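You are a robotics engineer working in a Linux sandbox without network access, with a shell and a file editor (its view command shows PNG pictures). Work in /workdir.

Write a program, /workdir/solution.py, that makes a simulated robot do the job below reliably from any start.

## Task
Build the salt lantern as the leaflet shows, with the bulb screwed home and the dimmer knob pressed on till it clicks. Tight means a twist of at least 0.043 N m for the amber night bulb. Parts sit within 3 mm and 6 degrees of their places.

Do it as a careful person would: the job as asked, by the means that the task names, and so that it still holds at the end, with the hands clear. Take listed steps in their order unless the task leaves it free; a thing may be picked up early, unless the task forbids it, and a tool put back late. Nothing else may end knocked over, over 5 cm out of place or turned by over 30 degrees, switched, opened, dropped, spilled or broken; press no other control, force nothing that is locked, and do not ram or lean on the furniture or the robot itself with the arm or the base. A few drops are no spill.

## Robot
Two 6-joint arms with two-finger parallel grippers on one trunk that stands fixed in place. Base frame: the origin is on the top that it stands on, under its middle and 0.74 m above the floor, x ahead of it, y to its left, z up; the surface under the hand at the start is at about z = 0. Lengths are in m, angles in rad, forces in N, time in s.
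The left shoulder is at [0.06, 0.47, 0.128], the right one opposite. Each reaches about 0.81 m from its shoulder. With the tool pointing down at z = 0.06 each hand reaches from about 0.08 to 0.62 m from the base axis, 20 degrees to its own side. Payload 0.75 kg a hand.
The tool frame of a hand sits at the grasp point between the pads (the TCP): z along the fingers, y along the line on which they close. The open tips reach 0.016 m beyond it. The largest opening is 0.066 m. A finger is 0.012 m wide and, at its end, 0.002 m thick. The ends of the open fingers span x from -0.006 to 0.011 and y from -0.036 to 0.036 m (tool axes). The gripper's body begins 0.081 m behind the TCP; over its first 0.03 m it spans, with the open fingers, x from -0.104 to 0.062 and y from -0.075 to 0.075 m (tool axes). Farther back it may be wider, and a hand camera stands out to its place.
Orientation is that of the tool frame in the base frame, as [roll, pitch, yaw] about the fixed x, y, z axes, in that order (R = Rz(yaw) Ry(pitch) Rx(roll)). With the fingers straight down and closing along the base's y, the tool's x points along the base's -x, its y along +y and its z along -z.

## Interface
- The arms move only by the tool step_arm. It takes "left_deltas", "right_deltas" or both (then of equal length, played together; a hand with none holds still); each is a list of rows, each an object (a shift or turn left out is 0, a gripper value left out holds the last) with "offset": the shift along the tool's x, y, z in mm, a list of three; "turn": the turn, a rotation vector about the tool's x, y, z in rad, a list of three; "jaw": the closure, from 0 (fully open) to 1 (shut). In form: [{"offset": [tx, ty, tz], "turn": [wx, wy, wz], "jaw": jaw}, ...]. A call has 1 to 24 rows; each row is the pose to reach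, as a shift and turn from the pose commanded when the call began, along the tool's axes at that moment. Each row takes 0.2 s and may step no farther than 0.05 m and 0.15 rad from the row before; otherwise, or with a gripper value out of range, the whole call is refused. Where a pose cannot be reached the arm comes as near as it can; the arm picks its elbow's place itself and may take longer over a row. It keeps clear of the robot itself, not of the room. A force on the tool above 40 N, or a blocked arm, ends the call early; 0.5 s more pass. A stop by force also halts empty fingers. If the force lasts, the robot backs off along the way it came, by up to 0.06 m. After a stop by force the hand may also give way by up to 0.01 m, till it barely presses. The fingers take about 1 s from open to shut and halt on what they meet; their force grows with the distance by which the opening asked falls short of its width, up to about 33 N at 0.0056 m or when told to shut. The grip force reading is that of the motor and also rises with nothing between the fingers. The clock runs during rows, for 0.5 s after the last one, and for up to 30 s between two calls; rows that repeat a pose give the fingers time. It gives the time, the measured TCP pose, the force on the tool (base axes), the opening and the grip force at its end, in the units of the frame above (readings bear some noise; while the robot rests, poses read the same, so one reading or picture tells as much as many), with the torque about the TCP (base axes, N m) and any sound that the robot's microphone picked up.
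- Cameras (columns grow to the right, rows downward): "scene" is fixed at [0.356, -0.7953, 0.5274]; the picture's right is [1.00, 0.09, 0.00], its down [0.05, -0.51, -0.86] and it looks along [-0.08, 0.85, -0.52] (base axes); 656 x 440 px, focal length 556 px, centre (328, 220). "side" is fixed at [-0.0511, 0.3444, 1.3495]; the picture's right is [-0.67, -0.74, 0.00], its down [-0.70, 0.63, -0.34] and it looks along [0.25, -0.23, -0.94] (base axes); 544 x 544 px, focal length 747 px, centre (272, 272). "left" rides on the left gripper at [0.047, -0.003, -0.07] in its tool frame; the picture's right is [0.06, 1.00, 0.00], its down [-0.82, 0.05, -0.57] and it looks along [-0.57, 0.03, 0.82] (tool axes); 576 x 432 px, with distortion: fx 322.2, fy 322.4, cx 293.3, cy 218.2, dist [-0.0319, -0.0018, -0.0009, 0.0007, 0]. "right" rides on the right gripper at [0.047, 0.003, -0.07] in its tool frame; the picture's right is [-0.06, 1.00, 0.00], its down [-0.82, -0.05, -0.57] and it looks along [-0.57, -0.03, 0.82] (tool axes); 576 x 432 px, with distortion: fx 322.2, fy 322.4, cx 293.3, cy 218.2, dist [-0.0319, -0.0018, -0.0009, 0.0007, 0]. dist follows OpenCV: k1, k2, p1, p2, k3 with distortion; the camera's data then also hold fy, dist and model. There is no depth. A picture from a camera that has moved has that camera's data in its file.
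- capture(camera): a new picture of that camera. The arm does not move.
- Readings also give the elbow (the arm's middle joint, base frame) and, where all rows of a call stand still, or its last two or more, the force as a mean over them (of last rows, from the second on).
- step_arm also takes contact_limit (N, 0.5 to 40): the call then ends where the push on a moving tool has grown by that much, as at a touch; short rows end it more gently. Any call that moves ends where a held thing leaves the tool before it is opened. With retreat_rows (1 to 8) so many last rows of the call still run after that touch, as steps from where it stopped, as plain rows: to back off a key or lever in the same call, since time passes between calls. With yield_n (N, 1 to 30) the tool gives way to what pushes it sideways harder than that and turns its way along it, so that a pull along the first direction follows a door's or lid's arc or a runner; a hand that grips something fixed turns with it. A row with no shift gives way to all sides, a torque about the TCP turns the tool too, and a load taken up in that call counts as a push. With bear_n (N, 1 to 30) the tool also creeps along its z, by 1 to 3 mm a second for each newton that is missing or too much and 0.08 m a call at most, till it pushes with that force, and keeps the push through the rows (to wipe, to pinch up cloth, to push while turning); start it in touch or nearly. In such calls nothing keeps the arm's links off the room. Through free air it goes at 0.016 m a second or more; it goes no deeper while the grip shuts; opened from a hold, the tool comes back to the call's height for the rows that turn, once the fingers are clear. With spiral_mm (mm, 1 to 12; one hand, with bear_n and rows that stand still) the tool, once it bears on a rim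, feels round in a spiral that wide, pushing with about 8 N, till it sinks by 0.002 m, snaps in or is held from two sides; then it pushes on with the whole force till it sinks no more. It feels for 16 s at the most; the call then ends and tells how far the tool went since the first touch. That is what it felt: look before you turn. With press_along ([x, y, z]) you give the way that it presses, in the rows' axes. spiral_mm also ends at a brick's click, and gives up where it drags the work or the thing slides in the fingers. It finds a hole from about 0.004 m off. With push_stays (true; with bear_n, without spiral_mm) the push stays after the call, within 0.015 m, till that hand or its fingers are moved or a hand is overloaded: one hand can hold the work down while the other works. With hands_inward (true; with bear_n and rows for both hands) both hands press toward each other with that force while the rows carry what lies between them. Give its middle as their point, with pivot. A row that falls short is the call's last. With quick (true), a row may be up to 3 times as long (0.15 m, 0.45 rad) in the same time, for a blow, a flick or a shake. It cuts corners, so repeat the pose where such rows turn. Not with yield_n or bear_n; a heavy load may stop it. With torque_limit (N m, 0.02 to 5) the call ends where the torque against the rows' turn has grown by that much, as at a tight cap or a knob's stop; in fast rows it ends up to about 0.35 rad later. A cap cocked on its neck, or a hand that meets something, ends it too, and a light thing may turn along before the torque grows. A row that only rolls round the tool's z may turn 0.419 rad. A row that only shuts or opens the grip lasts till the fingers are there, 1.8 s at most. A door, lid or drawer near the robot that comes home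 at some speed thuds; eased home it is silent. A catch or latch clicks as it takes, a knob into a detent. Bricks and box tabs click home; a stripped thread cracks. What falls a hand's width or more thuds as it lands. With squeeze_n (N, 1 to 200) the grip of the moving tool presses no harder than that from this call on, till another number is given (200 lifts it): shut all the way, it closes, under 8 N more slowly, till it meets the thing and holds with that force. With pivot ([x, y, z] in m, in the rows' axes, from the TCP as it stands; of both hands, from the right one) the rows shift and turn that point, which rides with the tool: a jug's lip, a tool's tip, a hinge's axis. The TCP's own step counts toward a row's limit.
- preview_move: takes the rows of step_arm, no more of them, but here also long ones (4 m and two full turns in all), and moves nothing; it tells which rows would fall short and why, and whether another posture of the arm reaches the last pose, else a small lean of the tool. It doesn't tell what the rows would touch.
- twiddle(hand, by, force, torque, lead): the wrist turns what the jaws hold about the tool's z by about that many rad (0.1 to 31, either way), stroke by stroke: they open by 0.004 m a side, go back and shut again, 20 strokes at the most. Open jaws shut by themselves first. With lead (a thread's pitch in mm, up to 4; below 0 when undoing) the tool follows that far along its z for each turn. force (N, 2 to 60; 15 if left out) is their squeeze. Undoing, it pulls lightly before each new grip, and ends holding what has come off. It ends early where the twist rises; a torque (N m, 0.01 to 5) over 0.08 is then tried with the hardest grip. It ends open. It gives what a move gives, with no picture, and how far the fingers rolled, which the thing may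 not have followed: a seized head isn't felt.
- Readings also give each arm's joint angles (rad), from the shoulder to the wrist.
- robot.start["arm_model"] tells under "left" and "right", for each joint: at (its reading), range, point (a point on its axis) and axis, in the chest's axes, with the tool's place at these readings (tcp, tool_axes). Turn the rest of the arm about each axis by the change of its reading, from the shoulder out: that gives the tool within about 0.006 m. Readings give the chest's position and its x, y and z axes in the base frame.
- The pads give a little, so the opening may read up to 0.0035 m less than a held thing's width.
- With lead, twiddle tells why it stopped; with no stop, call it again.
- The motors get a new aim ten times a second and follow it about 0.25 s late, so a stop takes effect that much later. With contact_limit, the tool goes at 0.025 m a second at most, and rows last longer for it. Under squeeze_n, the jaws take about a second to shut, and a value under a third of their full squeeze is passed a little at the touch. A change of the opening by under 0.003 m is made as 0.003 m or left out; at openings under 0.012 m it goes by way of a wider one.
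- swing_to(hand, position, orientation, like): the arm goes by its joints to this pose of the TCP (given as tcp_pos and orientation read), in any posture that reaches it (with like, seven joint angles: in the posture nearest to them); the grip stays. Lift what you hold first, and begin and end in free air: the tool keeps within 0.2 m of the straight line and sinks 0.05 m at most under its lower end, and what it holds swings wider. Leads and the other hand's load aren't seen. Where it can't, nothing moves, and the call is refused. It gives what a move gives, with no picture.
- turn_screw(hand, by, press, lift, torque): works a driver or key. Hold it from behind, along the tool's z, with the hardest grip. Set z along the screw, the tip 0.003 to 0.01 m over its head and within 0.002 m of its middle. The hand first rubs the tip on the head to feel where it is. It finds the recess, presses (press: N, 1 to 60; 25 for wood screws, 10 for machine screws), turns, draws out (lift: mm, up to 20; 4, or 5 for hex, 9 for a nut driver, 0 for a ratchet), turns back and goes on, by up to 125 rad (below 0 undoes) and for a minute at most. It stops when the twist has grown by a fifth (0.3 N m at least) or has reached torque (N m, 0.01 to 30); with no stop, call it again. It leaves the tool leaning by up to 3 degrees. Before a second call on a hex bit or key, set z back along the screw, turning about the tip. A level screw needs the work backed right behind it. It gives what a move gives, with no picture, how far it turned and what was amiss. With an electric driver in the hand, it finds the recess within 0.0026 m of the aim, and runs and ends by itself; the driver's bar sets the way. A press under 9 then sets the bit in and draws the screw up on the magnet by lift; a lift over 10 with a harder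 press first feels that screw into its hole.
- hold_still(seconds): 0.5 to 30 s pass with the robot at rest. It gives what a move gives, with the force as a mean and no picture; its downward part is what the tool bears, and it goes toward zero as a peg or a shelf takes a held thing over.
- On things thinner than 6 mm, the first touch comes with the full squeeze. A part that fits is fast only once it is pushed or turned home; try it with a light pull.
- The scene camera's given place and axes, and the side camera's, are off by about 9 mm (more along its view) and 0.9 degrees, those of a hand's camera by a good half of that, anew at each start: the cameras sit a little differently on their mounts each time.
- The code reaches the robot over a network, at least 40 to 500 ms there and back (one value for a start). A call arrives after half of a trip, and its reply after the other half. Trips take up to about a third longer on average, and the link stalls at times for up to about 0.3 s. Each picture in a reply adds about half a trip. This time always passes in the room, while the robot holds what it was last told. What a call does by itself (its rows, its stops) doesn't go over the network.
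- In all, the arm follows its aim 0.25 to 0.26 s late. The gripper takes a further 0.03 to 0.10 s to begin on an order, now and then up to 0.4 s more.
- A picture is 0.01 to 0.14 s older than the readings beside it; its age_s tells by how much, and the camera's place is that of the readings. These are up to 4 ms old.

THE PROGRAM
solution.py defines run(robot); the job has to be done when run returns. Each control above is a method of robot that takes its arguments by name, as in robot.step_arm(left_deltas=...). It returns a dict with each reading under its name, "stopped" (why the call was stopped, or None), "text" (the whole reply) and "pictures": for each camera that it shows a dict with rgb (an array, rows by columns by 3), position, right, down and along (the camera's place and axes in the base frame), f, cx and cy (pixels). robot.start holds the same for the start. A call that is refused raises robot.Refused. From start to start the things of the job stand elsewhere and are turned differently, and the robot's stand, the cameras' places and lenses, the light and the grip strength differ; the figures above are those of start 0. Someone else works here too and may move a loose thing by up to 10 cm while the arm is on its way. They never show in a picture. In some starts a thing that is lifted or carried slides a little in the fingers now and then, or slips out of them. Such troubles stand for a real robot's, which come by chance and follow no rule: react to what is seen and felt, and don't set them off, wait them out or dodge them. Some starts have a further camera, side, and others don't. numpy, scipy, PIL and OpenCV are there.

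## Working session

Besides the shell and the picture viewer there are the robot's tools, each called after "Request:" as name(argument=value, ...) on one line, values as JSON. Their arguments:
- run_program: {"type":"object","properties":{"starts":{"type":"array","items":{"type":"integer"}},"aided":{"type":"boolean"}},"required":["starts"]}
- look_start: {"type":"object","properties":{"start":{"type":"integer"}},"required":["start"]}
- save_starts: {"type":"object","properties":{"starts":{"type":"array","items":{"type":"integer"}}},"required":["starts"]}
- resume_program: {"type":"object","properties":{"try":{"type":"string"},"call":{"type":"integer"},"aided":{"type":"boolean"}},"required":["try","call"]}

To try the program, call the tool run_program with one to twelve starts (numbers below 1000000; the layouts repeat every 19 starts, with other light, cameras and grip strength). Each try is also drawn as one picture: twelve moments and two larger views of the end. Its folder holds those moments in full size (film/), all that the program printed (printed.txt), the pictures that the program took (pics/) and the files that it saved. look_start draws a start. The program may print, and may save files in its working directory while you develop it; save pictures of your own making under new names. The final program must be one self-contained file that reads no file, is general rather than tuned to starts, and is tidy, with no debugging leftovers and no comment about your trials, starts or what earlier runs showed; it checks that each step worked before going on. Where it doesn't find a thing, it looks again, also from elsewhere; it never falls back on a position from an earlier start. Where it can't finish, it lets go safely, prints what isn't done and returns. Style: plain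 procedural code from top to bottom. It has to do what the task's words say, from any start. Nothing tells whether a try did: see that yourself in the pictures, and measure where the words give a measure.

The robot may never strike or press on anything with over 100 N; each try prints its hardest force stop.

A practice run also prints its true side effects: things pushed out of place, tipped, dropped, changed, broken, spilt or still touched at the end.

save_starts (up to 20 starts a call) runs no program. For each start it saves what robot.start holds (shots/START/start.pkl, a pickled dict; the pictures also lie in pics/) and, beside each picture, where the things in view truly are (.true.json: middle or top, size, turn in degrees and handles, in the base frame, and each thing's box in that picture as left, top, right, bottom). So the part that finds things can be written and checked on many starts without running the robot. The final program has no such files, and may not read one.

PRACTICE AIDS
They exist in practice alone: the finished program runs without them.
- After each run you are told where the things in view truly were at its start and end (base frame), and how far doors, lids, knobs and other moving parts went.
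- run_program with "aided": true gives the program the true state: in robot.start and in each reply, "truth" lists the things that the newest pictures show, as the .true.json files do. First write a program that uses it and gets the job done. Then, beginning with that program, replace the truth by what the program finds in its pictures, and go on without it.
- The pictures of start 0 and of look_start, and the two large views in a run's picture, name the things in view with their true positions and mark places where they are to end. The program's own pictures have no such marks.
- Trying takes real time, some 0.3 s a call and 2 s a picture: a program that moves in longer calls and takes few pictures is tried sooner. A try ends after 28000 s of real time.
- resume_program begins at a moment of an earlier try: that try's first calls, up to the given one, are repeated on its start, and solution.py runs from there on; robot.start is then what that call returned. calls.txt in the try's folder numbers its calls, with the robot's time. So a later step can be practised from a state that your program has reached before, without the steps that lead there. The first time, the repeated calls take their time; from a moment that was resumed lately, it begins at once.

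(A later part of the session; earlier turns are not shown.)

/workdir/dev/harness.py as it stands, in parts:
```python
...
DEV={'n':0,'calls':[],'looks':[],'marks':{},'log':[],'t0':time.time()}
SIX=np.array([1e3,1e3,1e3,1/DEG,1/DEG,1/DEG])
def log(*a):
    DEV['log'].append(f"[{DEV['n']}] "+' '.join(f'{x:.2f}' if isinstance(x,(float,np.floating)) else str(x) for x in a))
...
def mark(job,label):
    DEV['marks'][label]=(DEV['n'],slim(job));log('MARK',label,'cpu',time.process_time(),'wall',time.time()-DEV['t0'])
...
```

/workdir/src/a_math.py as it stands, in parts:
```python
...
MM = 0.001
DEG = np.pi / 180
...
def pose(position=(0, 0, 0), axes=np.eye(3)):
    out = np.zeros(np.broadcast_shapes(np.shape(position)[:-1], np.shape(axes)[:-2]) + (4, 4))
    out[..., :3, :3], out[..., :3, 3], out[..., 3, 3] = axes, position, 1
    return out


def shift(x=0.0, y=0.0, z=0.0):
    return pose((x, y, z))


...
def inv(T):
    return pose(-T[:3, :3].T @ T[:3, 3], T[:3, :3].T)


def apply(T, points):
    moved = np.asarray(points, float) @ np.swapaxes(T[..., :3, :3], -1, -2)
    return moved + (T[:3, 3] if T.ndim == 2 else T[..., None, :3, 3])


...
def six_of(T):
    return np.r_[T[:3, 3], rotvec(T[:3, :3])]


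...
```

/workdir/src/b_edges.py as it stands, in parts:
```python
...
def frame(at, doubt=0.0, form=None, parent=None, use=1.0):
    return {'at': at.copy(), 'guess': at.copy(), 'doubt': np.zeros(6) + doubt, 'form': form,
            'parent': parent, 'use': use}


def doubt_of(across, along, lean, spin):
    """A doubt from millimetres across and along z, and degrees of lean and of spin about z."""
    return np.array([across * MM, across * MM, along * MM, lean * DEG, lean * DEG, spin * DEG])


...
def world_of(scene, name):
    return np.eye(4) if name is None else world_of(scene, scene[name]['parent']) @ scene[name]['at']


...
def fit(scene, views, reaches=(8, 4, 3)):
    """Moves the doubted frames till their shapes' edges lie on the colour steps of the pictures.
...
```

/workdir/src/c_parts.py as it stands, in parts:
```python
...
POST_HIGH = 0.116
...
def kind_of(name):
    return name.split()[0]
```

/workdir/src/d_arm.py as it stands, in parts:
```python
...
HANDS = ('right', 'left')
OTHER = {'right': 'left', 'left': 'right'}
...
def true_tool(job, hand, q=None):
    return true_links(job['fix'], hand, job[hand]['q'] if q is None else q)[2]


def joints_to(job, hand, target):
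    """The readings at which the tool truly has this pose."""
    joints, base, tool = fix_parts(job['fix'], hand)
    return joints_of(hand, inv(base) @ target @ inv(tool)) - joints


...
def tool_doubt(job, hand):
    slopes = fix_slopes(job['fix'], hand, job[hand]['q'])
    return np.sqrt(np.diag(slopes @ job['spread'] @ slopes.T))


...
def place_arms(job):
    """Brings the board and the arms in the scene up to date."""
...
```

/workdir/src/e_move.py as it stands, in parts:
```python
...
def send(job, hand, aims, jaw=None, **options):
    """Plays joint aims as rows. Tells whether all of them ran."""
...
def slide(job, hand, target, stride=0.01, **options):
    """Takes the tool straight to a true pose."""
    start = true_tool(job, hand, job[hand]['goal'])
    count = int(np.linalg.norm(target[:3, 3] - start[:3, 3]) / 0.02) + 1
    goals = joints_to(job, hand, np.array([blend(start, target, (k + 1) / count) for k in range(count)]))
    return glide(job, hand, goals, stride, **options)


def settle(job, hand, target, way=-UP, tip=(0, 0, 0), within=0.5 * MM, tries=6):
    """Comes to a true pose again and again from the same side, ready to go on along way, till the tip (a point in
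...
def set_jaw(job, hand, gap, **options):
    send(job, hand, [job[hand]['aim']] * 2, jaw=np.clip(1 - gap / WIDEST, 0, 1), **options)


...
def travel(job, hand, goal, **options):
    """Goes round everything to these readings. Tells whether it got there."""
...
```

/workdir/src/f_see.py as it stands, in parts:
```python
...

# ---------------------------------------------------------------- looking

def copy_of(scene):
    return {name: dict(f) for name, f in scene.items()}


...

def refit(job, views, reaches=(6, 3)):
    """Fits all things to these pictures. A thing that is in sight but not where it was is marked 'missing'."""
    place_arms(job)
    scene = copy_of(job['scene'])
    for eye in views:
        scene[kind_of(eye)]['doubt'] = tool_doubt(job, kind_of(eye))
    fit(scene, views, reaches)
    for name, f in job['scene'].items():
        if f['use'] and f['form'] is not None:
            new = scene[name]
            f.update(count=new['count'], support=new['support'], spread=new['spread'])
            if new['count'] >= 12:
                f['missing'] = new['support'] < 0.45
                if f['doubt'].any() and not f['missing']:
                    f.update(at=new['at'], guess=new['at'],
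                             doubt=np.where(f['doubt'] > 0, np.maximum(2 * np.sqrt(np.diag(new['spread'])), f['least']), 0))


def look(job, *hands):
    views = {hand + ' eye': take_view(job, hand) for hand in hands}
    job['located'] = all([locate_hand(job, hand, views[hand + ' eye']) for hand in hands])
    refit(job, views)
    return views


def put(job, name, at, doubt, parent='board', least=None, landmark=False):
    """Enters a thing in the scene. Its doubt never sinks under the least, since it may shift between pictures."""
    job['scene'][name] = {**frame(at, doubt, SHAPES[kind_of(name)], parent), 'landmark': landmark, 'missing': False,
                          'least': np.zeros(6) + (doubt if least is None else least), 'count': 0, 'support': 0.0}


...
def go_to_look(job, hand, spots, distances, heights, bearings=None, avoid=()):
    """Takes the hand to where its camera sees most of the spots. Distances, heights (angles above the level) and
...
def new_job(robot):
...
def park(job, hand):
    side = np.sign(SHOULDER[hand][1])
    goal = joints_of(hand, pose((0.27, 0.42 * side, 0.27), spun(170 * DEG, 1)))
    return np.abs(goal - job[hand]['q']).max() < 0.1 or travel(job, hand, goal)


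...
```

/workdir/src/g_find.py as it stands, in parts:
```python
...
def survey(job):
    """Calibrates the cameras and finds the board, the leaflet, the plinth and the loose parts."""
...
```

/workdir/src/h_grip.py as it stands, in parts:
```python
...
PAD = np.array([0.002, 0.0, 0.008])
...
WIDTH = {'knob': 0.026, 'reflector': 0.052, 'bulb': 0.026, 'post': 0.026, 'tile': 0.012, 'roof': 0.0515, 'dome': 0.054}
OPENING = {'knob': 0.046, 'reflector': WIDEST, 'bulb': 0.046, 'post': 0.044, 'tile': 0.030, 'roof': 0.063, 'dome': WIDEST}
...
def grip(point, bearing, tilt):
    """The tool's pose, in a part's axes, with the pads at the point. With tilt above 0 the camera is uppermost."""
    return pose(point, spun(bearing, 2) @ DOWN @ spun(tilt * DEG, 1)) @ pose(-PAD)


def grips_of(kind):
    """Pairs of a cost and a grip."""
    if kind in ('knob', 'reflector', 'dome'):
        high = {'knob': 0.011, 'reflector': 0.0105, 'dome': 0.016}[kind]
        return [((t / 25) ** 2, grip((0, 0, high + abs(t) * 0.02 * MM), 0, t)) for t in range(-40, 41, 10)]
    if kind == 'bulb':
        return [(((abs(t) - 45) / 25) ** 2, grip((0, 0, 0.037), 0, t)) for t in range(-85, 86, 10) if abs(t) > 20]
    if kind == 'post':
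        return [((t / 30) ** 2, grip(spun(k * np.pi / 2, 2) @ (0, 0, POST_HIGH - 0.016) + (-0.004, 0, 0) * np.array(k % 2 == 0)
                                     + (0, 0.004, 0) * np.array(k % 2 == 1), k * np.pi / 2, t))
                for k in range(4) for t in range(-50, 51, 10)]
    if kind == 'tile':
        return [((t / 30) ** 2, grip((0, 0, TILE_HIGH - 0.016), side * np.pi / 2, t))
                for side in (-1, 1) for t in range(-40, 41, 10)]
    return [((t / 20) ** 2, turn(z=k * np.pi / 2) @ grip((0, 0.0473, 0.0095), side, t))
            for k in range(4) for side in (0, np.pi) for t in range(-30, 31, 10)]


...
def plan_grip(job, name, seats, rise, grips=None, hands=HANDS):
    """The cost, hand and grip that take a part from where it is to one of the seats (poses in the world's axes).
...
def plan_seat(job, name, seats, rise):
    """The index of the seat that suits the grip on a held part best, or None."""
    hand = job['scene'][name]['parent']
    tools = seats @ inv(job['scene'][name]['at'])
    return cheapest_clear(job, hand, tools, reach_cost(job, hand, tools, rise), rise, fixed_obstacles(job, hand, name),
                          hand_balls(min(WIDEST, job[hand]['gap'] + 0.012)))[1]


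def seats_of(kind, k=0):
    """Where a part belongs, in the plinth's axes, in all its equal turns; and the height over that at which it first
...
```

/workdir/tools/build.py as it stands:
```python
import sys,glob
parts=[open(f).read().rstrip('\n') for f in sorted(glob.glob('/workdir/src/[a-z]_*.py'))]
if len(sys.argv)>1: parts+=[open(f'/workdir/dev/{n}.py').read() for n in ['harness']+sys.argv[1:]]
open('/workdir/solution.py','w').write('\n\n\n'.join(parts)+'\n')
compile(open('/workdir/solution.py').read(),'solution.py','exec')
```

View /workdir/start0/pics/000_scene.png

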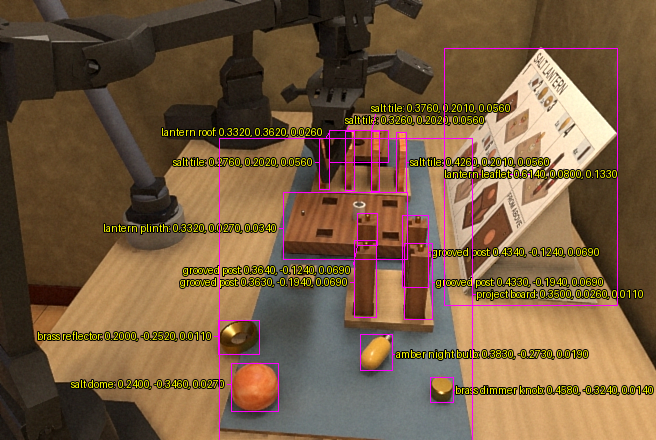

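View /workdir/start0/pics/000_side.png

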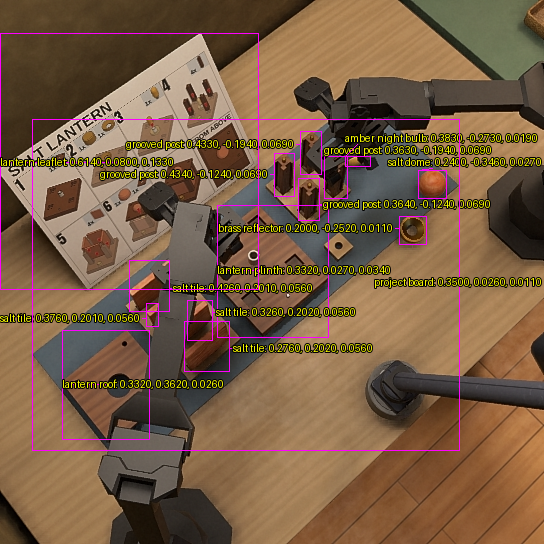

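```bash
cd /workdir; cat tools/t_plan.py tools/table.py tools/dbg.py tools/mont.py tools/lib.py; ls runs v shots; ls runs/008_start1; cat runs/008_start1/log.txt | head -40
```

```text
import sys;sys.path.insert(0,'tools')
from rr import *
import types
from table import truth
def true_job(i):
    s=pickle.load(open(f'shots/{i}/start.pkl','rb'));job=new_job(types.SimpleNamespace(start=s));del job['scene']['unknown']
    T={t['name'].split()[-1]:t for t in truth(i)};b=T['board'];B=flat(*b['centre'][:2],0,b['yaw']*DEG+np.pi/2);stock_board(job,B)
    t=T['plinth'];put(job,'plinth',inv(B)@flat(*t['centre'][:2],.034,t['yaw']*DEG)@shift(0,.018,0),0)
    t=T['leaflet'];put(job,'leaflet',inv(B)@flat(*t['centre'][:2],0,t['yaw']*DEG+np.pi/2)@shift(-.0965),0);job['scene']['leaflet']['margin']=.005
    for n in LOOSE:
        t=T[n];put(job,n,inv(B)@(flat(*t['centre'][:2],t['foot_top_z'][0],t['yaw']*DEG+np.pi*(i%2))@LYING if n=='bulb' else shift(*t['centre'][:2],max(0,t['foot_top_z'][0])+.004*(t['tilt']>0))),0)
    place_arms(job);return job
def tilt(G): return np.degrees(np.arctan2(G[2,0],-G[2,2]))
if __name__=='__main__':
  for i in range(19):
    job=true_job(i);sc=job['scene'];P=world_of(sc,'plinth');out=f'{i:2d}';t=time.time()
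    for kind in('knob','reflector','bulb','post','tile','roof','dome'):
        todo=list(range(4)) if kind in('post','tile') else [0]
        while todo:
            names=[n for n in sc if kind_of(n)==kind and sc[n]['parent']=='board']
            opts=[min([plan_grip(job,n,P@seats_of(kind,k)[0],seats_of(kind,k)[1]+.012)+(n,k) for n in names],key=lambda o:o[0]) for k in todo]
            c,h,G,n,k=max(opts,key=lambda o:o[0]);todo.remove(k)
            out+=f" {kind[:3]}:{c:.1f}{h[0] if h else '-'}{tilt(G) if h else 0:.0f}";put(job,n,seats_of(kind,k)[0][0],0,'plinth')
    print(out,f'{time.time()-t:.1f}s',flush=True)
import pickle,json,glob,numpy as np,cv2
def truth(i):
    T={}
    for f in glob.glob(f'shots/{i}/pics/*.true.json'):
        for t in json.load(open(f))['things']:
            T[(t['name'],tuple(t['centre']))]=t
    return list(T.values())
if __name__=='__main__':
  for i in range(19):
    T=truth(i); g=lambda n:[t for t in T if n in t['name']][0]
    print(i,*[f"{n}:{g(n)['centre'][0]:.3f},{g(n)['centre'][1]:.3f},{g(n)['centre'][2]:.3f} y{g(n)['yaw']:.0f} t{g(n)['tilt']}|" for n in ['board','leaflet','plinth','bulb','knob','refl','dome']])
import numpy as np,cv2
def draw(M,scene,cam,view,scale=2,all_=False):
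    a=cv2.resize(np.ascontiguousarray(view['rgb'][:,:,::-1]),None,fx=scale,fy=scale,interpolation=cv2.INTER_CUBIC)
    a=(255*(a/255.)**0.8).astype(np.uint8)
    for p in M.match(scene,{cam:view},3):
        gap,bel,spots,seen,_=M.misfit(scene,{cam:view},p,0.9)
        px=(M.project(view,seen)+0.5)*scale-0.5
        for (x,y),b in zip(px,bel):
            cv2.circle(a,(int(x*8),int(y*8)),int(8*0.55*scale),(0,255,0) if b>0.5 else (255,0,255),-1,cv2.LINE_AA,3)
    return a
def rectify(M,view,cam,T,x0,x1,y0,y1,z,ppm=4,grid=10):
    xs=np.arange(x0,x1,1/ppm)+0.5/ppm;ys=np.arange(y1,y0,-1/ppm)-0.5/ppm
    X,Y=np.meshgrid(xs,ys);P=np.stack([X/1000,Y/1000,np.full_like(X,z)],-1)
    px=M.project(view,M.apply(M.inv(cam)@T,P)).astype(np.float32)
    a=cv2.remap(np.ascontiguousarray(view['rgb'][:,:,::-1]),px[...,0],px[...,1],cv2.INTER_CUBIC)
    a=(255*(a/255.)**0.8).astype(np.uint8)
    if grid:
        b=a.copy()
        for x in np.arange(np.ceil(x0/grid)*grid,x1,grid):
            i=int((x-x0)*ppm);b[:,i]=(0,255,255) if x==0 else (255,255,0)
            if x%(2*grid)==0: cv2.putText(a,f'{x:.0f}',(i+1,a.shape[0]-3),0,0.35,(255,255,255),1); cv2.putText(b,f'{x:.0f}',(i+1,a.shape[0]-3),0,0.35,(255,255,255),1)
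        for y in np.arange(np.floor(y0/grid+1)*grid,y1,grid):
            i=int((y1-y)*ppm);b[i]=(0,255,255) if y==0 else (255,255,0)
            if y%(2*grid)==0: cv2.putText(a,f'{y:.0f}',(1,i-1),0,0.35,(255,255,255),1);cv2.putText(b,f'{y:.0f}',(1,i-1),0,0.35,(255,255,255),1)
        a=cv2.addWeighted(a,0.65,b,0.35,0)
    return a
import sys,cv2,numpy as np
def mont(ims,cols,scale=1,out='v/m.png',labels=None):
    o=[]
    for i,a in enumerate(ims):
        a=cv2.resize(a,None,fx=scale,fy=scale,interpolation=cv2.INTER_CUBIC if scale>1 else cv2.INTER_AREA)
        if labels: cv2.putText(a,str(labels[i]),(5,18),0,0.55,(0,255,0),1,cv2.LINE_AA)
        o.append(a)
    H=max(a.shape[0] for a in o);W=max(a.shape[1] for a in o)
    o=[np.pad(a,((0,H-a.shape[0]),(0,W-a.shape[1]),(0,0))) for a in o]
    while len(o)%cols:o.append(o[0]*0)
    cv2.imwrite(out,np.vstack([np.hstack(o[i:i+cols]) for i in range(0,len(o),cols)]))
if __name__=='__main__':
    out,cols,scale=sys.argv[1],int(sys.argv[2]),float(sys.argv[3]); fs=sys.argv[4:]
    mont([cv2.imread(f) for f in fs],cols,scale,out,[f.split('/')[-1] for f in fs])
import glob,types,sys
def load(files=None):
    M=types.ModuleType('M')
    for f in files or sorted(glob.glob('/workdir/src/[a-z]_*.py')):
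        exec(compile(open(f).read(),f,'exec'),M.__dict__)
    return M
runs:
002_start2
003_start2
004_start0
004_start2
004_start4
005_start4
006_start4
007_start4
008_start1
008_start4

shots:
0
1
10
11
12
13
14
15
16
17
18
2
3
4
5
6
7
8
9

v:
a.png
b.png
cams.pkl
m.png
starts.txt
calls.txt
film
film.png
log.pkl
log.txt
marks.pkl
pics
printed.txt
solution.py
[1] lag right [-0.3  4.1  1.1 -0.6 -2.2 -0.4]
[5] mount True [ 0.1 -1.6  0.7  0.3 -0.1 -0.3]
[6] lag left [-0.3  3.6  1.2 -0.4 -0.6 -0.3]
[10] mount True [ 0.3 -0.2  6.  -0.1  0.1  0.5]
[11] park True
[11] fix right True [-3.25, -14.72, -2.56, -3.45, 0.36, 2.27]
[11] board True
[12] go True
[13] fix right True [-4.7, -1.85, -2.56, -2.41, -0.28, -0.83]
[13] look ('right',) True board:0.96/236
[13] plinth True
[14] go True
[15] fix right True [-0.18, -1.46, 0.35, 0.35, 0.13, -0.11]
[15] look ('right',) True board:0.94/202 plinth:1.00/17
[16] go knob (80, 70) True lag [-3.2  4.4  0.9 -0.4  3.8 -1.7]
[17] fix right True [-1.14, -0.22, 0.92, 0.18, -0.09, 0.03]
[17] look ('right',) True board:0.99/83
[18] go knob (35, 40, 45) True lag [ 2.5  5.5 -0.8 -8.6 -3.2 -0. ]
[19] fix right True [0.66, -0.35, -0.29, 0.0, -0.02, -0.01]
[19] look ('right',) True board:0.96/168 post0:0.73/103 post1:0.79/76 post2:0.74/35
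[21] go knob (20, 25, 30) True lag [ 2.5  2.4 -5.  -9.6  7.1  9.9]
[22] fix right True [-0.75, 0.95, 0.2, 0.26, 0.07, 0.06]
[22] look ('right',) True board:0.96/126 leaflet:0.53/133 plinth:0.86/59
[24] go reflector (80, 70) True lag [ 0.  -4.4 20.4  0.1  3.6  2.9]
[25] fix right True [0.1, -0.82, 0.02, -0.14, 0.06, -0.06]
[25] look ('right',) True board:1.00/48
[26] go reflector (35, 40, 45) True lag [ 2.7 22.2 -3.2 -9.3  5.   4.4]
[27] fix right True [0.36, -0.23, -0.88, 0.04, 0.02, -0.14]
[27] look ('right',) True board:0.91/149 leaflet:0.62/13 plinth:0.88/398
[28] go reflector (20, 25, 30) True lag [ 5.9  3.9  9.9 -9.6 -4.7  7. ]
[29] fix right True [-0.18, -1.0, 0.03, -0.42, -0.12, 0.15]
[29] look ('right',) True board:0.96/49 plinth:0.86/14
[30] go dome (80, 70) True lag [ 1.6 -1.   1.8  2.7  4.5  3. ]
[31] look ('right',) False board:1.00/13
[32] go dome (35, 40, 45) True lag [ 1.2  3.5  1.  -2.8 -7.7 -3. ]
[33] fix right True [-0.55, -0.71, 0.07, -0.01, -0.07, -0.14]
[33] look ('right',) True board:0.94/69 plinth:0.88/94
[34] go dome (20, 25, 30) True lag [ 0.2  0.1 16.  -6.  -5.2 -0.6]
[35] fix right True [-0.71, -0.93, 0.38, -0.13, -0.11, -0.0]
[35] look ('right',) True board:0.91/68 post3:0.77/26
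```

```bash
cd /workdir; python3 - <<'E'
import re
s=open('src/f_see.py').read()
a=s.index('def refit(');b=s.index('def look(')
s=s[:a]+'''def is_held(f):
    return f['parent'] in HANDS and f['form'] is not None


def refit(job, views, reaches=(6, 3)):
    """Fits all things to these pictures. A thing that is in sight but not where it was is marked 'missing'.
    A held thing may have slid along the pads; its 'carried' pose also takes up the error of the hand's own."""
    place_arms(job)
    scene = copy_of(job['scene'])
    for hand in HANDS:
        scene[hand]['doubt'] = tool_doubt(job, hand)
    for name, f in job['scene'].items():
        if is_held(f):
            scene[f['parent'] + ' pads'] = frame(pose(PAD), f['slip'], parent=f['parent'])
            scene[name].update(parent=f['parent'] + ' pads', at=pose(-PAD) @ f['at'], guess=pose(-PAD) @ f['at'])
    fit(scene, views, reaches)
    for name, f in job['scene'].items():
        if f['use'] and f['form'] is not None:
            new = scene[name]
            f.update(count=new['count'], support=new['support'], spread=new['spread'])
            if new['count'] < 12:
                continue
            f['missing'] = new['support'] < 0.45
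            if f['doubt'].any() and not f['missing']:
                at = inv(world_of(scene, f['parent'])) @ world_of(scene, name)
                f.update(at=at, guess=at, carried=inv(world_of(job['scene'], f['parent'])) @ world_of(scene, name),
                         doubt=np.where(f['doubt'] > 0, np.maximum(2 * np.sqrt(np.diag(new['spread'])), f['least']), 0))


'''+s[b:]
s=s.replace("'least': np.zeros(6) + (doubt if least is None else least), 'count': 0, 'support': 0.0}","'least': np.zeros(6) + (doubt if least is None else least), 'count': 0, 'support': 0.0,\n                          'carried': at, 'slip': SLIP_DOUBT}")
s=s.replace("# ---------------------------------------------------------------- looking\n","# ---------------------------------------------------------------- looking\n\nSLIP_DOUBT = np.array([1.5 * MM, 0.2 * MM, 1.5 * MM, 0.5 * DEG, 2 * DEG, 0.5 * DEG])\n\n")
open('src/f_see.py','w').write(s)
s=open('src/h_grip.py').read()
a=s.index("    if kind == 'post':\n        return [((t / 30)");b=s.index("    if kind == 'tile':\n        return [((t")
s=s[:a]+'''    if kind == 'post':
        return [((t / 30) ** 2, grip((-0.005 * (1 - k % 2), 0.005 * (k % 2), POST_HIGH - 0.016), k * np.pi / 2, t))
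                for k in range(4) for t in range(-50, 51, 10)]
'''+s[b:]
open('src/h_grip.py','w').write(s)
E
cat > src/i_handle.py <<'E'
# ---------------------------------------------------------------- taking and placing

SQUEEZE = {'bulb': 15}


def come_to(job, hand, target, within=0.8 * MM, tries=3, **options):
    """Takes the tool straight to a true pose in free air and makes up for what it falls short."""
    for _ in range(tries):
        if not slide(job, hand, target, **options):
            return False
        if np.linalg.norm(true_tool(job, hand)[:3, 3] - target[:3, 3]) < within:
            break
    return True


def holds(job, hand, kind):
    return abs(job[hand]['gap'] + 0.0015 - WIDTH[kind]) < 0.004


def pick_up(job, name, hand, hold):
    """Takes a part with this grip (in its own axes). Tells whether the fingers have it."""
    scene, kind = job['scene'], kind_of(name)
    set_jaw(job, hand, OPENING[kind])
    if not travel(job, hand, joints_to(job, hand, world_of(scene, name) @ hold @ shift(z=-0.045))):
        return False
    for back in (0.03, 0.0):
        look(job, hand)
        if scene[name]['missing']:
            return False
        if not come_to(job, hand, world_of(scene, name) @ hold @ shift(z=-back), free=back > 0, tries=1):
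            return False
    found = inv(true_tool(job, hand)) @ world_of(scene, name)
    set_jaw(job, hand, 0.0, squeeze_n=SQUEEZE.get(kind, 200))
    send(job, hand, [job[hand]['aim']] * 3)
    if not holds(job, hand, kind):
        return False
    off = (found @ hold @ pose(PAD))[:3, 3] - PAD
    put(job, name, pose(off * (1, 0, 1)) @ inv(hold), doubt_of(0.2, 0.2, 0.2, 0.2), hand)
    return True


def lift(job, hand, rise, stride=0.006):
    return slide(job, hand, shift(z=rise) @ true_tool(job, hand, job[hand]['goal']), stride)


def tool_for(job, name, seat, rise):
    """The tool's pose at which the held part is that high over its seat."""
    return shift(z=rise) @ world_of(job['scene'], 'plinth') @ seat @ inv(job['scene'][name]['carried'])


def off_seat(job, name, seat):
    """Where the held part is, in its seat's axes."""
    f = job['scene'][name]
    return six_of(inv(world_of(job['scene'], 'plinth') @ seat) @ true_tool(job, f['parent']) @ f['carried'])


def watch(job, name, spots):
    """Brings the free hand's camera to see the spots from across the line of sight of the working hand's."""
    hand = job['scene'][name]['parent']
    sight = spots.mean(0) - world_of(job['scene'], hand + ' eye')[:3, 3]
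    bearings = np.arctan2(sight[1], sight[0]) + np.array([s * a for a in (90, 70, 110, 50, 130) for s in (-1, 1)]) * DEG
    return go_to_look(job, OTHER[hand], spots, (0.17, 0.20, 0.24, 0.29), np.array([30, 38, 22, 48]) * DEG, bearings)
E
cat > dev/common.py <<'E'
def tr(word,k=0):
    ts=[t for t in DEV.get('truth',[]) if word in t['name']]
    return ts[k] if len(ts)>k else None
def say_truth(word):
    for t in DEV.get('truth',[]):
        if word in t['name']: log('  truth',t['name'],t['centre'],'yaw',t['yaw'],'tilt',t.get('tilt'),t.get('foot_top_z'))
def state(job,hand):
    r=job['reply'];T=true_tool(job,hand);G=true_tool(job,hand,job[hand]['goal'])
    return f"off goal {(T[:3,3]-G[:3,3])*1e3} F {np.array(r[hand+'_force'])} gap {job[hand]['gap']*1e3:.1f} gf {r[hand+'_gripper_force']}"
def tilt_of(G): return np.degrees(np.arctan2(np.hypot(G[0,2],G[1,2]),-G[2,2]))*np.sign(G[2,0])
E
cat > dev/e2.py <<'E'
def experiment(robot):
    job=new_job(robot);sc=job['scene']
    log('survey',survey(job))
    for n in LOOSE+('plinth','leaflet'):
        if n in sc: log(n,six_of(world_of(sc,n))*SIX)
    for t in robot.start['truth']:
        if not any(w in t['name'] for w in('post','tile','roof')): log('  truth',t['name'],t['centre'],t['yaw'],t['tilt'])
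    mark(job,'surveyed')
    seats,entry=seats_of('knob');P=world_of(sc,'plinth')
    cost,hand,G=plan_grip(job,'knob',P@seats,entry+.012);log('plan',cost,hand,tilt_of(G))
    park(job,OTHER[hand])
    log('pick',pick_up(job,'knob',hand,G),state(job,hand))
    lift(job,hand,.03);look(job,hand);log('held',six_of(G@sc['knob']['at'])*SIX,state(job,hand));say_truth('knob')
    seat=seats[plan_seat(job,'knob',world_of(sc,'plinth')@seats,entry+.012)]
    log('travel',travel(job,hand,joints_to(job,hand,tool_for(job,'knob',seat,entry+.015))))
    look(job,hand);log('off',off_seat(job,'knob',seat)*SIX)
    log('watch',watch(job,'knob',apply(world_of(sc,'plinth')@seat,[(x,y,z) for x in(-.012,.012) for y in(-.012,.012) for z in(0.001,.014)])))
    for k in range(3):
        look(job,hand,OTHER[hand]);log('off',off_seat(job,'knob',seat)*SIX,'held',six_of(G@sc['knob']['at'])*SIX)
        log('settle',settle(job,hand,tool_for(job,'knob',seat,entry+.003),tip=sc['knob']['carried'][:3,3])*1e3)
    look(job,hand,OTHER[hand]);log('off',off_seat(job,'knob',seat)*SIX)
    job['seat']=seat;mark(job,'hover')
    for z in(.007,.004,0,-.005,-.01,-.02,-.03):
        ok=slide(job,hand,tool_for(job,'knob',seat,z),stride=.002,free=False,rest=3);log('down',z*1e3,ok,off_seat(job,'knob',seat)*SIX,state(job,hand))
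        if not ok: break
    look(job,hand,OTHER[hand]);log('off',off_seat(job,'knob',seat)*SIX);say_truth('knob')
E
sed -i "s/\['harness'\]+sys.argv/['harness','common']+sys.argv/" tools/build.py; python3 tools/build.py e2
```

```text
(no output)
```

Request:
run_program(starts=[0,1], aided=true)

```text
start 0: the program ran to its end; ended at 95 s after 58 calls; force stops 0; side effects: lan foot is still touched; lan knob is still touched; picture: runs/009_start0/film.png
truly, at the start (base frame, m): lantern plinth middle [0.332, 0.027, 0.034], turned -90.0 degrees; brass reflector middle [0.2, -0.252, 0.011], turned 133.0 degrees; grooved post middle [0.364, -0.124, 0.069], turned -90.0 degrees; grooved post middle [0.363, -0.194, 0.069], turned -90.0 degrees; grooved post middle [0.434, -0.124, 0.069], turned -90.0 degrees; grooved post middle [0.433, -0.194, 0.069], turned -90.0 degrees; salt tile middle [0.276, 0.202, 0.056], turned -90.0 degrees; salt tile middle [0.326, 0.202, 0.056], turned -90.0 degrees; salt tile middle [0.376, 0.201, 0.056], turned -90.0 degrees; salt tile middle [0.426, 0.201, 0.056], turned -90.0 degrees; lantern roof middle [0.332, 0.362, 0.026], turned -90.0 degrees; salt dome middle [0.24, -0.346, 0.027], turned 77.0 degrees; amber night bulb middle [0.383, -0.273, 0.019], turned 68.0 degrees; brass dimmer knob middle [0.458, -0.324, 0.014], turned 37.0 degrees; project board middle [0.35, 0.026, 0.011], turned -90.0 degrees; lantern leaflet middle [0.614, 0.08, 0.133], turned -92.0 degrees
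truly, at the end (base frame, m): lantern plinth middle [0.332, 0.027, 0.034], turned -90.0 degrees; brass reflector middle [0.2, -0.251, 0.011], turned 133.0 degrees; grooved post middle [0.364, -0.124, 0.069], turned -90.0 degrees; grooved post middle [0.363, -0.194, 0.069], turned -90.0 degrees; grooved post middle [0.434, -0.124, 0.069], turned -90.0 degrees; grooved post middle [0.433, -0.194, 0.069], turned -90.0 degrees; salt tile middle [0.276, 0.202, 0.056], turned -90.0 degrees; salt tile middle [0.326, 0.202, 0.056], turned -90.0 degrees; salt tile middle [0.376, 0.201, 0.056], turned -90.0 degrees; salt tile middle [0.426, 0.201, 0.056], turned -90.0 degrees; lantern roof middle [0.332, 0.362, 0.026], turned -90.0 degrees; salt dome middle [0.24, -0.346, 0.027], turned 77.0 degrees; amber night bulb middle [0.37, -0.265, 0.019], turned 151.0 degrees; brass dimmer knob middle [0.254, 0.028, 0.044], turned -175.0 degrees; project board middle [0.35, 0.027, 0.011], turned -90.0 degrees; lantern leaflet middle [0.614, 0.08, 0.133], turned -92.0 degrees

start 1: the program ran to its end; ended at 110 s after 64 calls; force stops 0; side effects: lan foot is still touched; lan knob is still touched; picture: runs/009_start1/film.png
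truly, at the start (base frame, m): lantern plinth middle [0.304, 0.042, 0.034], turned 12.0 degrees; brass reflector middle [0.218, -0.157, 0.012], turned -29.0 degrees; grooved post middle [0.371, -0.1, 0.069], turned -90.0 degrees; grooved post middle [0.371, -0.17, 0.069], turned -90.0 degrees; grooved post middle [0.441, -0.1, 0.069], turned -90.0 degrees; grooved post middle [0.441, -0.17, 0.069], turned -90.0 degrees; salt tile middle [0.281, 0.225, 0.056], turned -90.0 degrees; salt tile middle [0.331, 0.225, 0.056], turned -90.0 degrees; salt tile middle [0.381, 0.225, 0.056], turned -90.0 degrees; salt tile middle [0.431, 0.225, 0.056], turned -90.0 degrees; lantern roof middle [0.336, 0.385, 0.026], turned -90.0 degrees; salt dome middle [0.237, -0.296, 0.027], turned -46.0 degrees; amber night bulb middle [0.434, -0.283, 0.019], turned 44.0 degrees; brass dimmer knob middle [0.488, -0.254, 0.014], turned -160.0 degrees; project board middle [0.356, 0.05, 0.011], turned -90.0 degrees; lantern leaflet middle [0.618, 0.028, 0.133], turned -90.0 degrees
truly, at the end (base frame, m): lantern plinth middle [0.304, 0.042, 0.034], turned 12.0 degrees; brass reflector middle [0.218, -0.157, 0.012], turned -29.0 degrees; grooved post middle [0.371, -0.1, 0.069], turned -90.0 degrees; grooved post middle [0.371, -0.17, 0.069], turned -90.0 degrees; grooved post middle [0.441, -0.1, 0.069], turned -90.0 degrees; grooved post middle [0.441, -0.17, 0.069], turned -90.0 degrees; salt tile middle [0.281, 0.225, 0.056], turned -90.0 degrees; salt tile middle [0.331, 0.225, 0.056], turned -90.0 degrees; salt tile middle [0.381, 0.225, 0.056], turned -90.0 degrees; salt tile middle [0.431, 0.225, 0.056], turned -90.0 degrees; lantern roof middle [0.336, 0.385, 0.026], turned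 -90.0 degrees; salt dome middle [0.237, -0.296, 0.027], turned -46.0 degrees; amber night bulb middle [0.426, -0.271, 0.019], turned 126.0 degrees; brass dimmer knob middle [0.321, -0.034, 0.045], turned -147.0 degrees; project board middle [0.356, 0.05, 0.011], turned -90.0 degrees; lantern leaflet middle [0.618, 0.028, 0.133], turned -90.0 degrees
```

```bash
cd /workdir; cut -c1-230 runs/009_start0/log.txt; echo; cut -c1-230 runs/009_start1/log.txt
```

```text
[14] look ('right',) True board:0.96/238 post0:0.68/226 post3:0.78/172
[16] look ('right',) True board:0.95/224 post3:0.77/53
[18] look ('right',) True board:0.97/147 plinth:0.92/12
[18] survey True
[18] dome [ 243.1 -346.4    6.    -0.1    0.    -0. ]
[18] reflector [ 202.7 -251.7    4.3   -1.2  -10.     0.3]
[18] bulb [ 400.2 -245.3   18.9   90.1   52.6  -90.5]
[18] knob [ 460.3 -322.3    6.    -0.4   -0.5    0. ]
[18] plinth [349.7  27.9  35.2   0.2  -0.1 -90.1]
[18] leaflet [516.2  84.9   0.    0.   -0.   -0. ]
[18]   truth lantern plinth [0.332, 0.027, 0.034] -90.00 0
[18]   truth brass reflector [0.2, -0.252, 0.011] 133.00 11
[18]   truth salt dome [0.24, -0.346, 0.027] 77.00 0
[18]   truth amber night bulb [0.383, -0.273, 0.019] 68.00 90
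[18]   truth brass dimmer knob [0.458, -0.324, 0.014] 37.00 0
[18]   truth project board [0.35, 0.026, 0.011] -90.00 0
[18]   truth lantern leaflet [0.614, 0.08, 0.133] -92.00 0
[18] MARK surveyed cpu 5.50 wall 22.99
[18] plan 0.03 right 0.00
[21] look ('right',) True board:1.00/54 reflector:0.57/67
[23] look ('right',) True board:0.98/55 post3:0.75/12
[26] pick True off goal [-0.1  0.2  0.5] F [ 1.1 -0.4  8.4] gap 24.4 gf 33.0
[28] look ('right',) True board:0.97/36 bulb:0.25/85 knob:0.98/45
[28] held [-0.  -0.2  0.9 -0.1 -0.  -0. ] off goal [-0.8 -0.7 -1.7] F [ 0.5  1.2 -1.3] gap 24.4 gf 33.5
[28]   truth brass dimmer knob [0.458, -0.325, 0.042] yaw 37.00 tilt 0 [0.034, 0.05]
[31] travel True
[32] look ('right',) True board:0.97/96 post3:0.75/24 plinth:0.94/107 knob:0.91/46
[32] off [-2.9  0.1 23.2  0.1 -0.  -0.5]
[33] watch True
[35] look ('right', 'left') True board:0.97/184 post3:0.73/99 tile0:0.67/33 tile1:0.70/23 plinth:0.97/349 knob:0.81/72
[35] off [-3.4 -0.6 22.6 -0.1  0.3 -0.4] held [-0.2 -0.2  0.8 -0.1  0.5 -0. ]
[36] settle [-0.   0.3  0.1]
[38] look ('right', 'left') True board:0.96/163 post3:0.73/66 tile0:0.79/33 tile1:0.74/23 plinth:0.99/340 knob:0.82/71
[38] off [-0.  -0.9 11.7 -0.5 -0.6 -0.1] held [ 0.6 -0.9  0.8 -0.6  0.2 -0. ]
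[39] settle [-0.4 -0.3  0.1]
[41] look ('right', 'left') True board:0.96/172 post3:0.69/64 tile0:0.70/33 plinth:0.97/336 knob:0.82/72
[41] off [-0.6  0.6 11.5 -0.4  0.1 -0.1] held [ 0.7 -0.9  0.8 -0.8  0.1 -0.1]
[47] settle [-0.  -0.2 -1.2]
[49] look ('right', 'left') True board:0.96/171 post2:0.76/90 post3:0.69/80 tile0:0.70/33 plinth:0.98/337 knob:0.78/72
[49] off [-0.9  0.1 10.  -0.   0.3 -1.4]
[49] MARK hover cpu 9.20 wall 74.98
[50] down 7.00 True [ 1.1 -0.1  8.1 -0.2 -0.1  0.3] off goal [-1.   0.6  1.1] F [-0.4  1.4  3.3] gap 24.4 gf 32.9
[51] down 4.00 True [ 1.2 -0.3  6.6 -0.2 -0.1  0.2] off goal [-0.9  0.8  2.6] F [0.4 3.  1.6] gap 24.4 gf 32.9
[52] down 0.00 True [ 1.2 -0.3  2.6 -0.2 -0.   0.2] off goal [-0.9  0.8  2.6] F [0.6 1.3 2.9] gap 24.4 gf 33.1
[53] down -5.00 True [ 1.3 -0.9  1.8 -0.3 -0.2  0.3] off goal [-0.7  1.3  6.8] F [-0.5  1.4 11.8] gap 24.2 gf 33.3
[54] SAYS step_arm None heard: snap
[54] down -10.00 True [ 1.3 -0.8  1.1 -0.6 -0.3  0.3] off goal [-0.8  1.1 11.1] F [-2.1 -3.  15.5] gap 24.4 gf 33.0
[55] down -20.00 True [ 1.5 -1.2  0.7 -1.  -0.3  0.4] off goal [-0.8  1.4 20.6] F [ -5.2 -12.2  21.4] gap 24.4 gf 32.9
[56] down -30.00 True [ 2.2 -1.7 -1.4 -1.5 -0.5  0.2] off goal [-1.1  2.1 28.6] F [ -5.7 -13.2  33. ] gap 23.9 gf 32.8
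[58] look ('right', 'left') True board:0.96/136 post3:0.78/51 tile0:0.75/32 plinth:0.98/329 knob:0.80/69
[58] off [ 0.  -0.3  1.   2.4  5.  -8. ]
[58]   truth brass dimmer knob [0.254, 0.028, 0.044] yaw -175.00 tilt 0 [0.036, 0.052]
[58] END cpu 9.54

[13] look ('right',) True board:0.98/169 post0:0.79/215 post3:0.79/172
[15] look ('right',) True board:0.91/268 post0:0.71/227 post1:0.66/226 post2:0.78/172
[15] survey True
[15] dome [ 243.7 -295.1    5.7   -0.     0.1   -0. ]
[15] reflector [ 224.8 -155.6    3.8   -0.2   -2.     0. ]
[15] bulb [ 466.  -264.7   18.7  107.6   36.  -105. ]
[15] knob [ 496.3 -253.2    4.1   -1.9   -0.2   -0. ]
[15] plinth [307.2  61.7  35.    0.1   0.   11.9]
[15] leaflet [530.3  28.9   0.    0.   -0.   -0.7]
[15]   truth lantern plinth [0.304, 0.042, 0.034] 12.00 0
[15]   truth brass reflector [0.218, -0.157, 0.012] -29.00 0
[15]   truth salt dome [0.237, -0.296, 0.027] -46.00 0
[15]   truth amber night bulb [0.434, -0.283, 0.019] 44.00 90
[15]   truth brass dimmer knob [0.488, -0.254, 0.014] -160.00 0
[15]   truth project board [0.356, 0.05, 0.011] -90.00 0
[15]   truth lantern leaflet [0.618, 0.028, 0.133] -90.00 0
[15] MARK surveyed cpu 4.54 wall 17.68
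[15] plan 0.40 right 0.00
[19] look ('right',) False board:1.00/25 bulb:0.39/41
[21] look ('right',) False board:0.95/22 bulb:0.32/38
[24] pick True off goal [-0.3  0.8  0.9] F [-0.4 -0.3  3.5] gap 24.8 gf 30.5
[26] look ('right',) False board:0.94/18 bulb:0.09/34 knob:0.94/49
[26] held [ 0.2  0.7 -1.5 -0.2 -0.2 -0. ] off goal [-1.7 -1.  -1.9] F [ 0.2 -0.3 -2.8] gap 24.8 gf 29.9
[26]   truth brass dimmer knob [0.485, -0.254, 0.041] yaw -161.00 tilt 0 [0.033, 0.049]
[28] travel True
[29] look ('right',) True board:0.94/50 plinth:0.91/192 knob:0.85/46
[29] off [-1.3 -2.9 23.5 -0.1 -0.2 -0.3]
[31] watch True
[33] look ('right', 'left') True board:0.93/215 post1:0.69/55 post2:0.54/28 post3:0.75/111 plinth:0.92/350 bulb:0.68/25 knob:0.70/77
[33] off [-0.3 -2.2 21.2  0.1 -0.9 -0.2] held [ 0.5  1.1 -2.1 -0.2 -1.2  0.1]
[37] settle [0.1 0.3 0.6]
[39] look ('right', 'left') True board:0.94/195 post1:0.62/32 plinth:0.91/331 bulb:0.71/24 knob:0.68/75
[39] off [-0.8 -0.8 11.4  0.   0.1  0.2] held [ 0.5  1.2 -2.2 -0.1 -1.2  0.3]
[45] settle [-1.1 -0.2 -0. ]
[47] look ('right', 'left') True board:0.95/195 post1:0.63/35 post3:0.79/73 plinth:0.91/329 bulb:0.68/22 knob:0.72/75
[47] off [-2.1 -1.1 11.2 -0.6 -1.2 -2.4] held [ 0.7  1.3 -2.5 -0.7 -2.5 -2.2]
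[53] settle [ 1.  -0.3 -0.1]
[55] look ('right', 'left') True board:0.95/201 post1:0.66/32 post3:0.79/86 plinth:0.91/334 bulb:0.70/20 knob:0.70/79
[55] off [-0.2 -1.8 11.3 -2.7 -0.7 -7.9]
[55] MARK hover cpu 9.69 wall 91.41
[56] down 7.00 True [ 0.8 -0.   8.6 -0.1 -0.1  0. ] off goal [0.7 0.2 1.7] F [3.1 4.  0.3] gap 24.8 gf 30.3
[57] down 4.00 True [ 1.2  0.9  4.9  0.4 -0.4 -0. ] off goal [0.8 0.9 0.9] F [0.8 1.5 2.3] gap 24.8 gf 30.2
[58] down 0.00 True [ 1.   0.8  2.5  0.2 -0.4 -0. ] off goal [0.6 0.9 2.5] F [1.9 3.5 2.2] gap 24.8 gf 30.0
[59] down -5.00 True [ 1.1  1.   1.4  0.3 -0.5 -0.1] off goal [0.8 1.1 6.4] F [ 0.1  0.7 10.2] gap 24.8 gf 30.3
[60] down -10.00 True [ 1.3  1.3  0.6  0.5 -0.5 -0.1] off goal [ 0.9  1.3 10.6] F [-1.3 -2.5 16.5] gap 24.8 gf 30.0
[61] down -20.00 True [ 1.3  2.8 -4.4  1.  -0.9  0.1] off goal [ 0.4  2.6 15.6] F [-1.7 -2.  20.1] gap 24.0 gf 29.8
[62] down -30.00 True [ 1.6  3.  -4.4  1.2 -1.1 -0.4] off goal [ 0.6  2.8 25.6] F [ -6.6 -10.2  33.4] gap 24.0 gf 30.5
[64] look ('right', 'left') True board:0.94/159 plinth:0.92/273 bulb:0.71/21 knob:0.29/63
[64] off [ 0.2  1.6 -4.2  1.  -1.2 -0.5]
[64]   truth brass dimmer knob [0.321, -0.034, 0.045] yaw -147.00 tilt 2 [0.037, 0.054]
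[64] END cpu 10.03
```

```bash
cd /workdir; python3 tools/rr.py 009_start1 15 19 26 55 64 -c 3 -s 1.1
```

```text
(no output)
```

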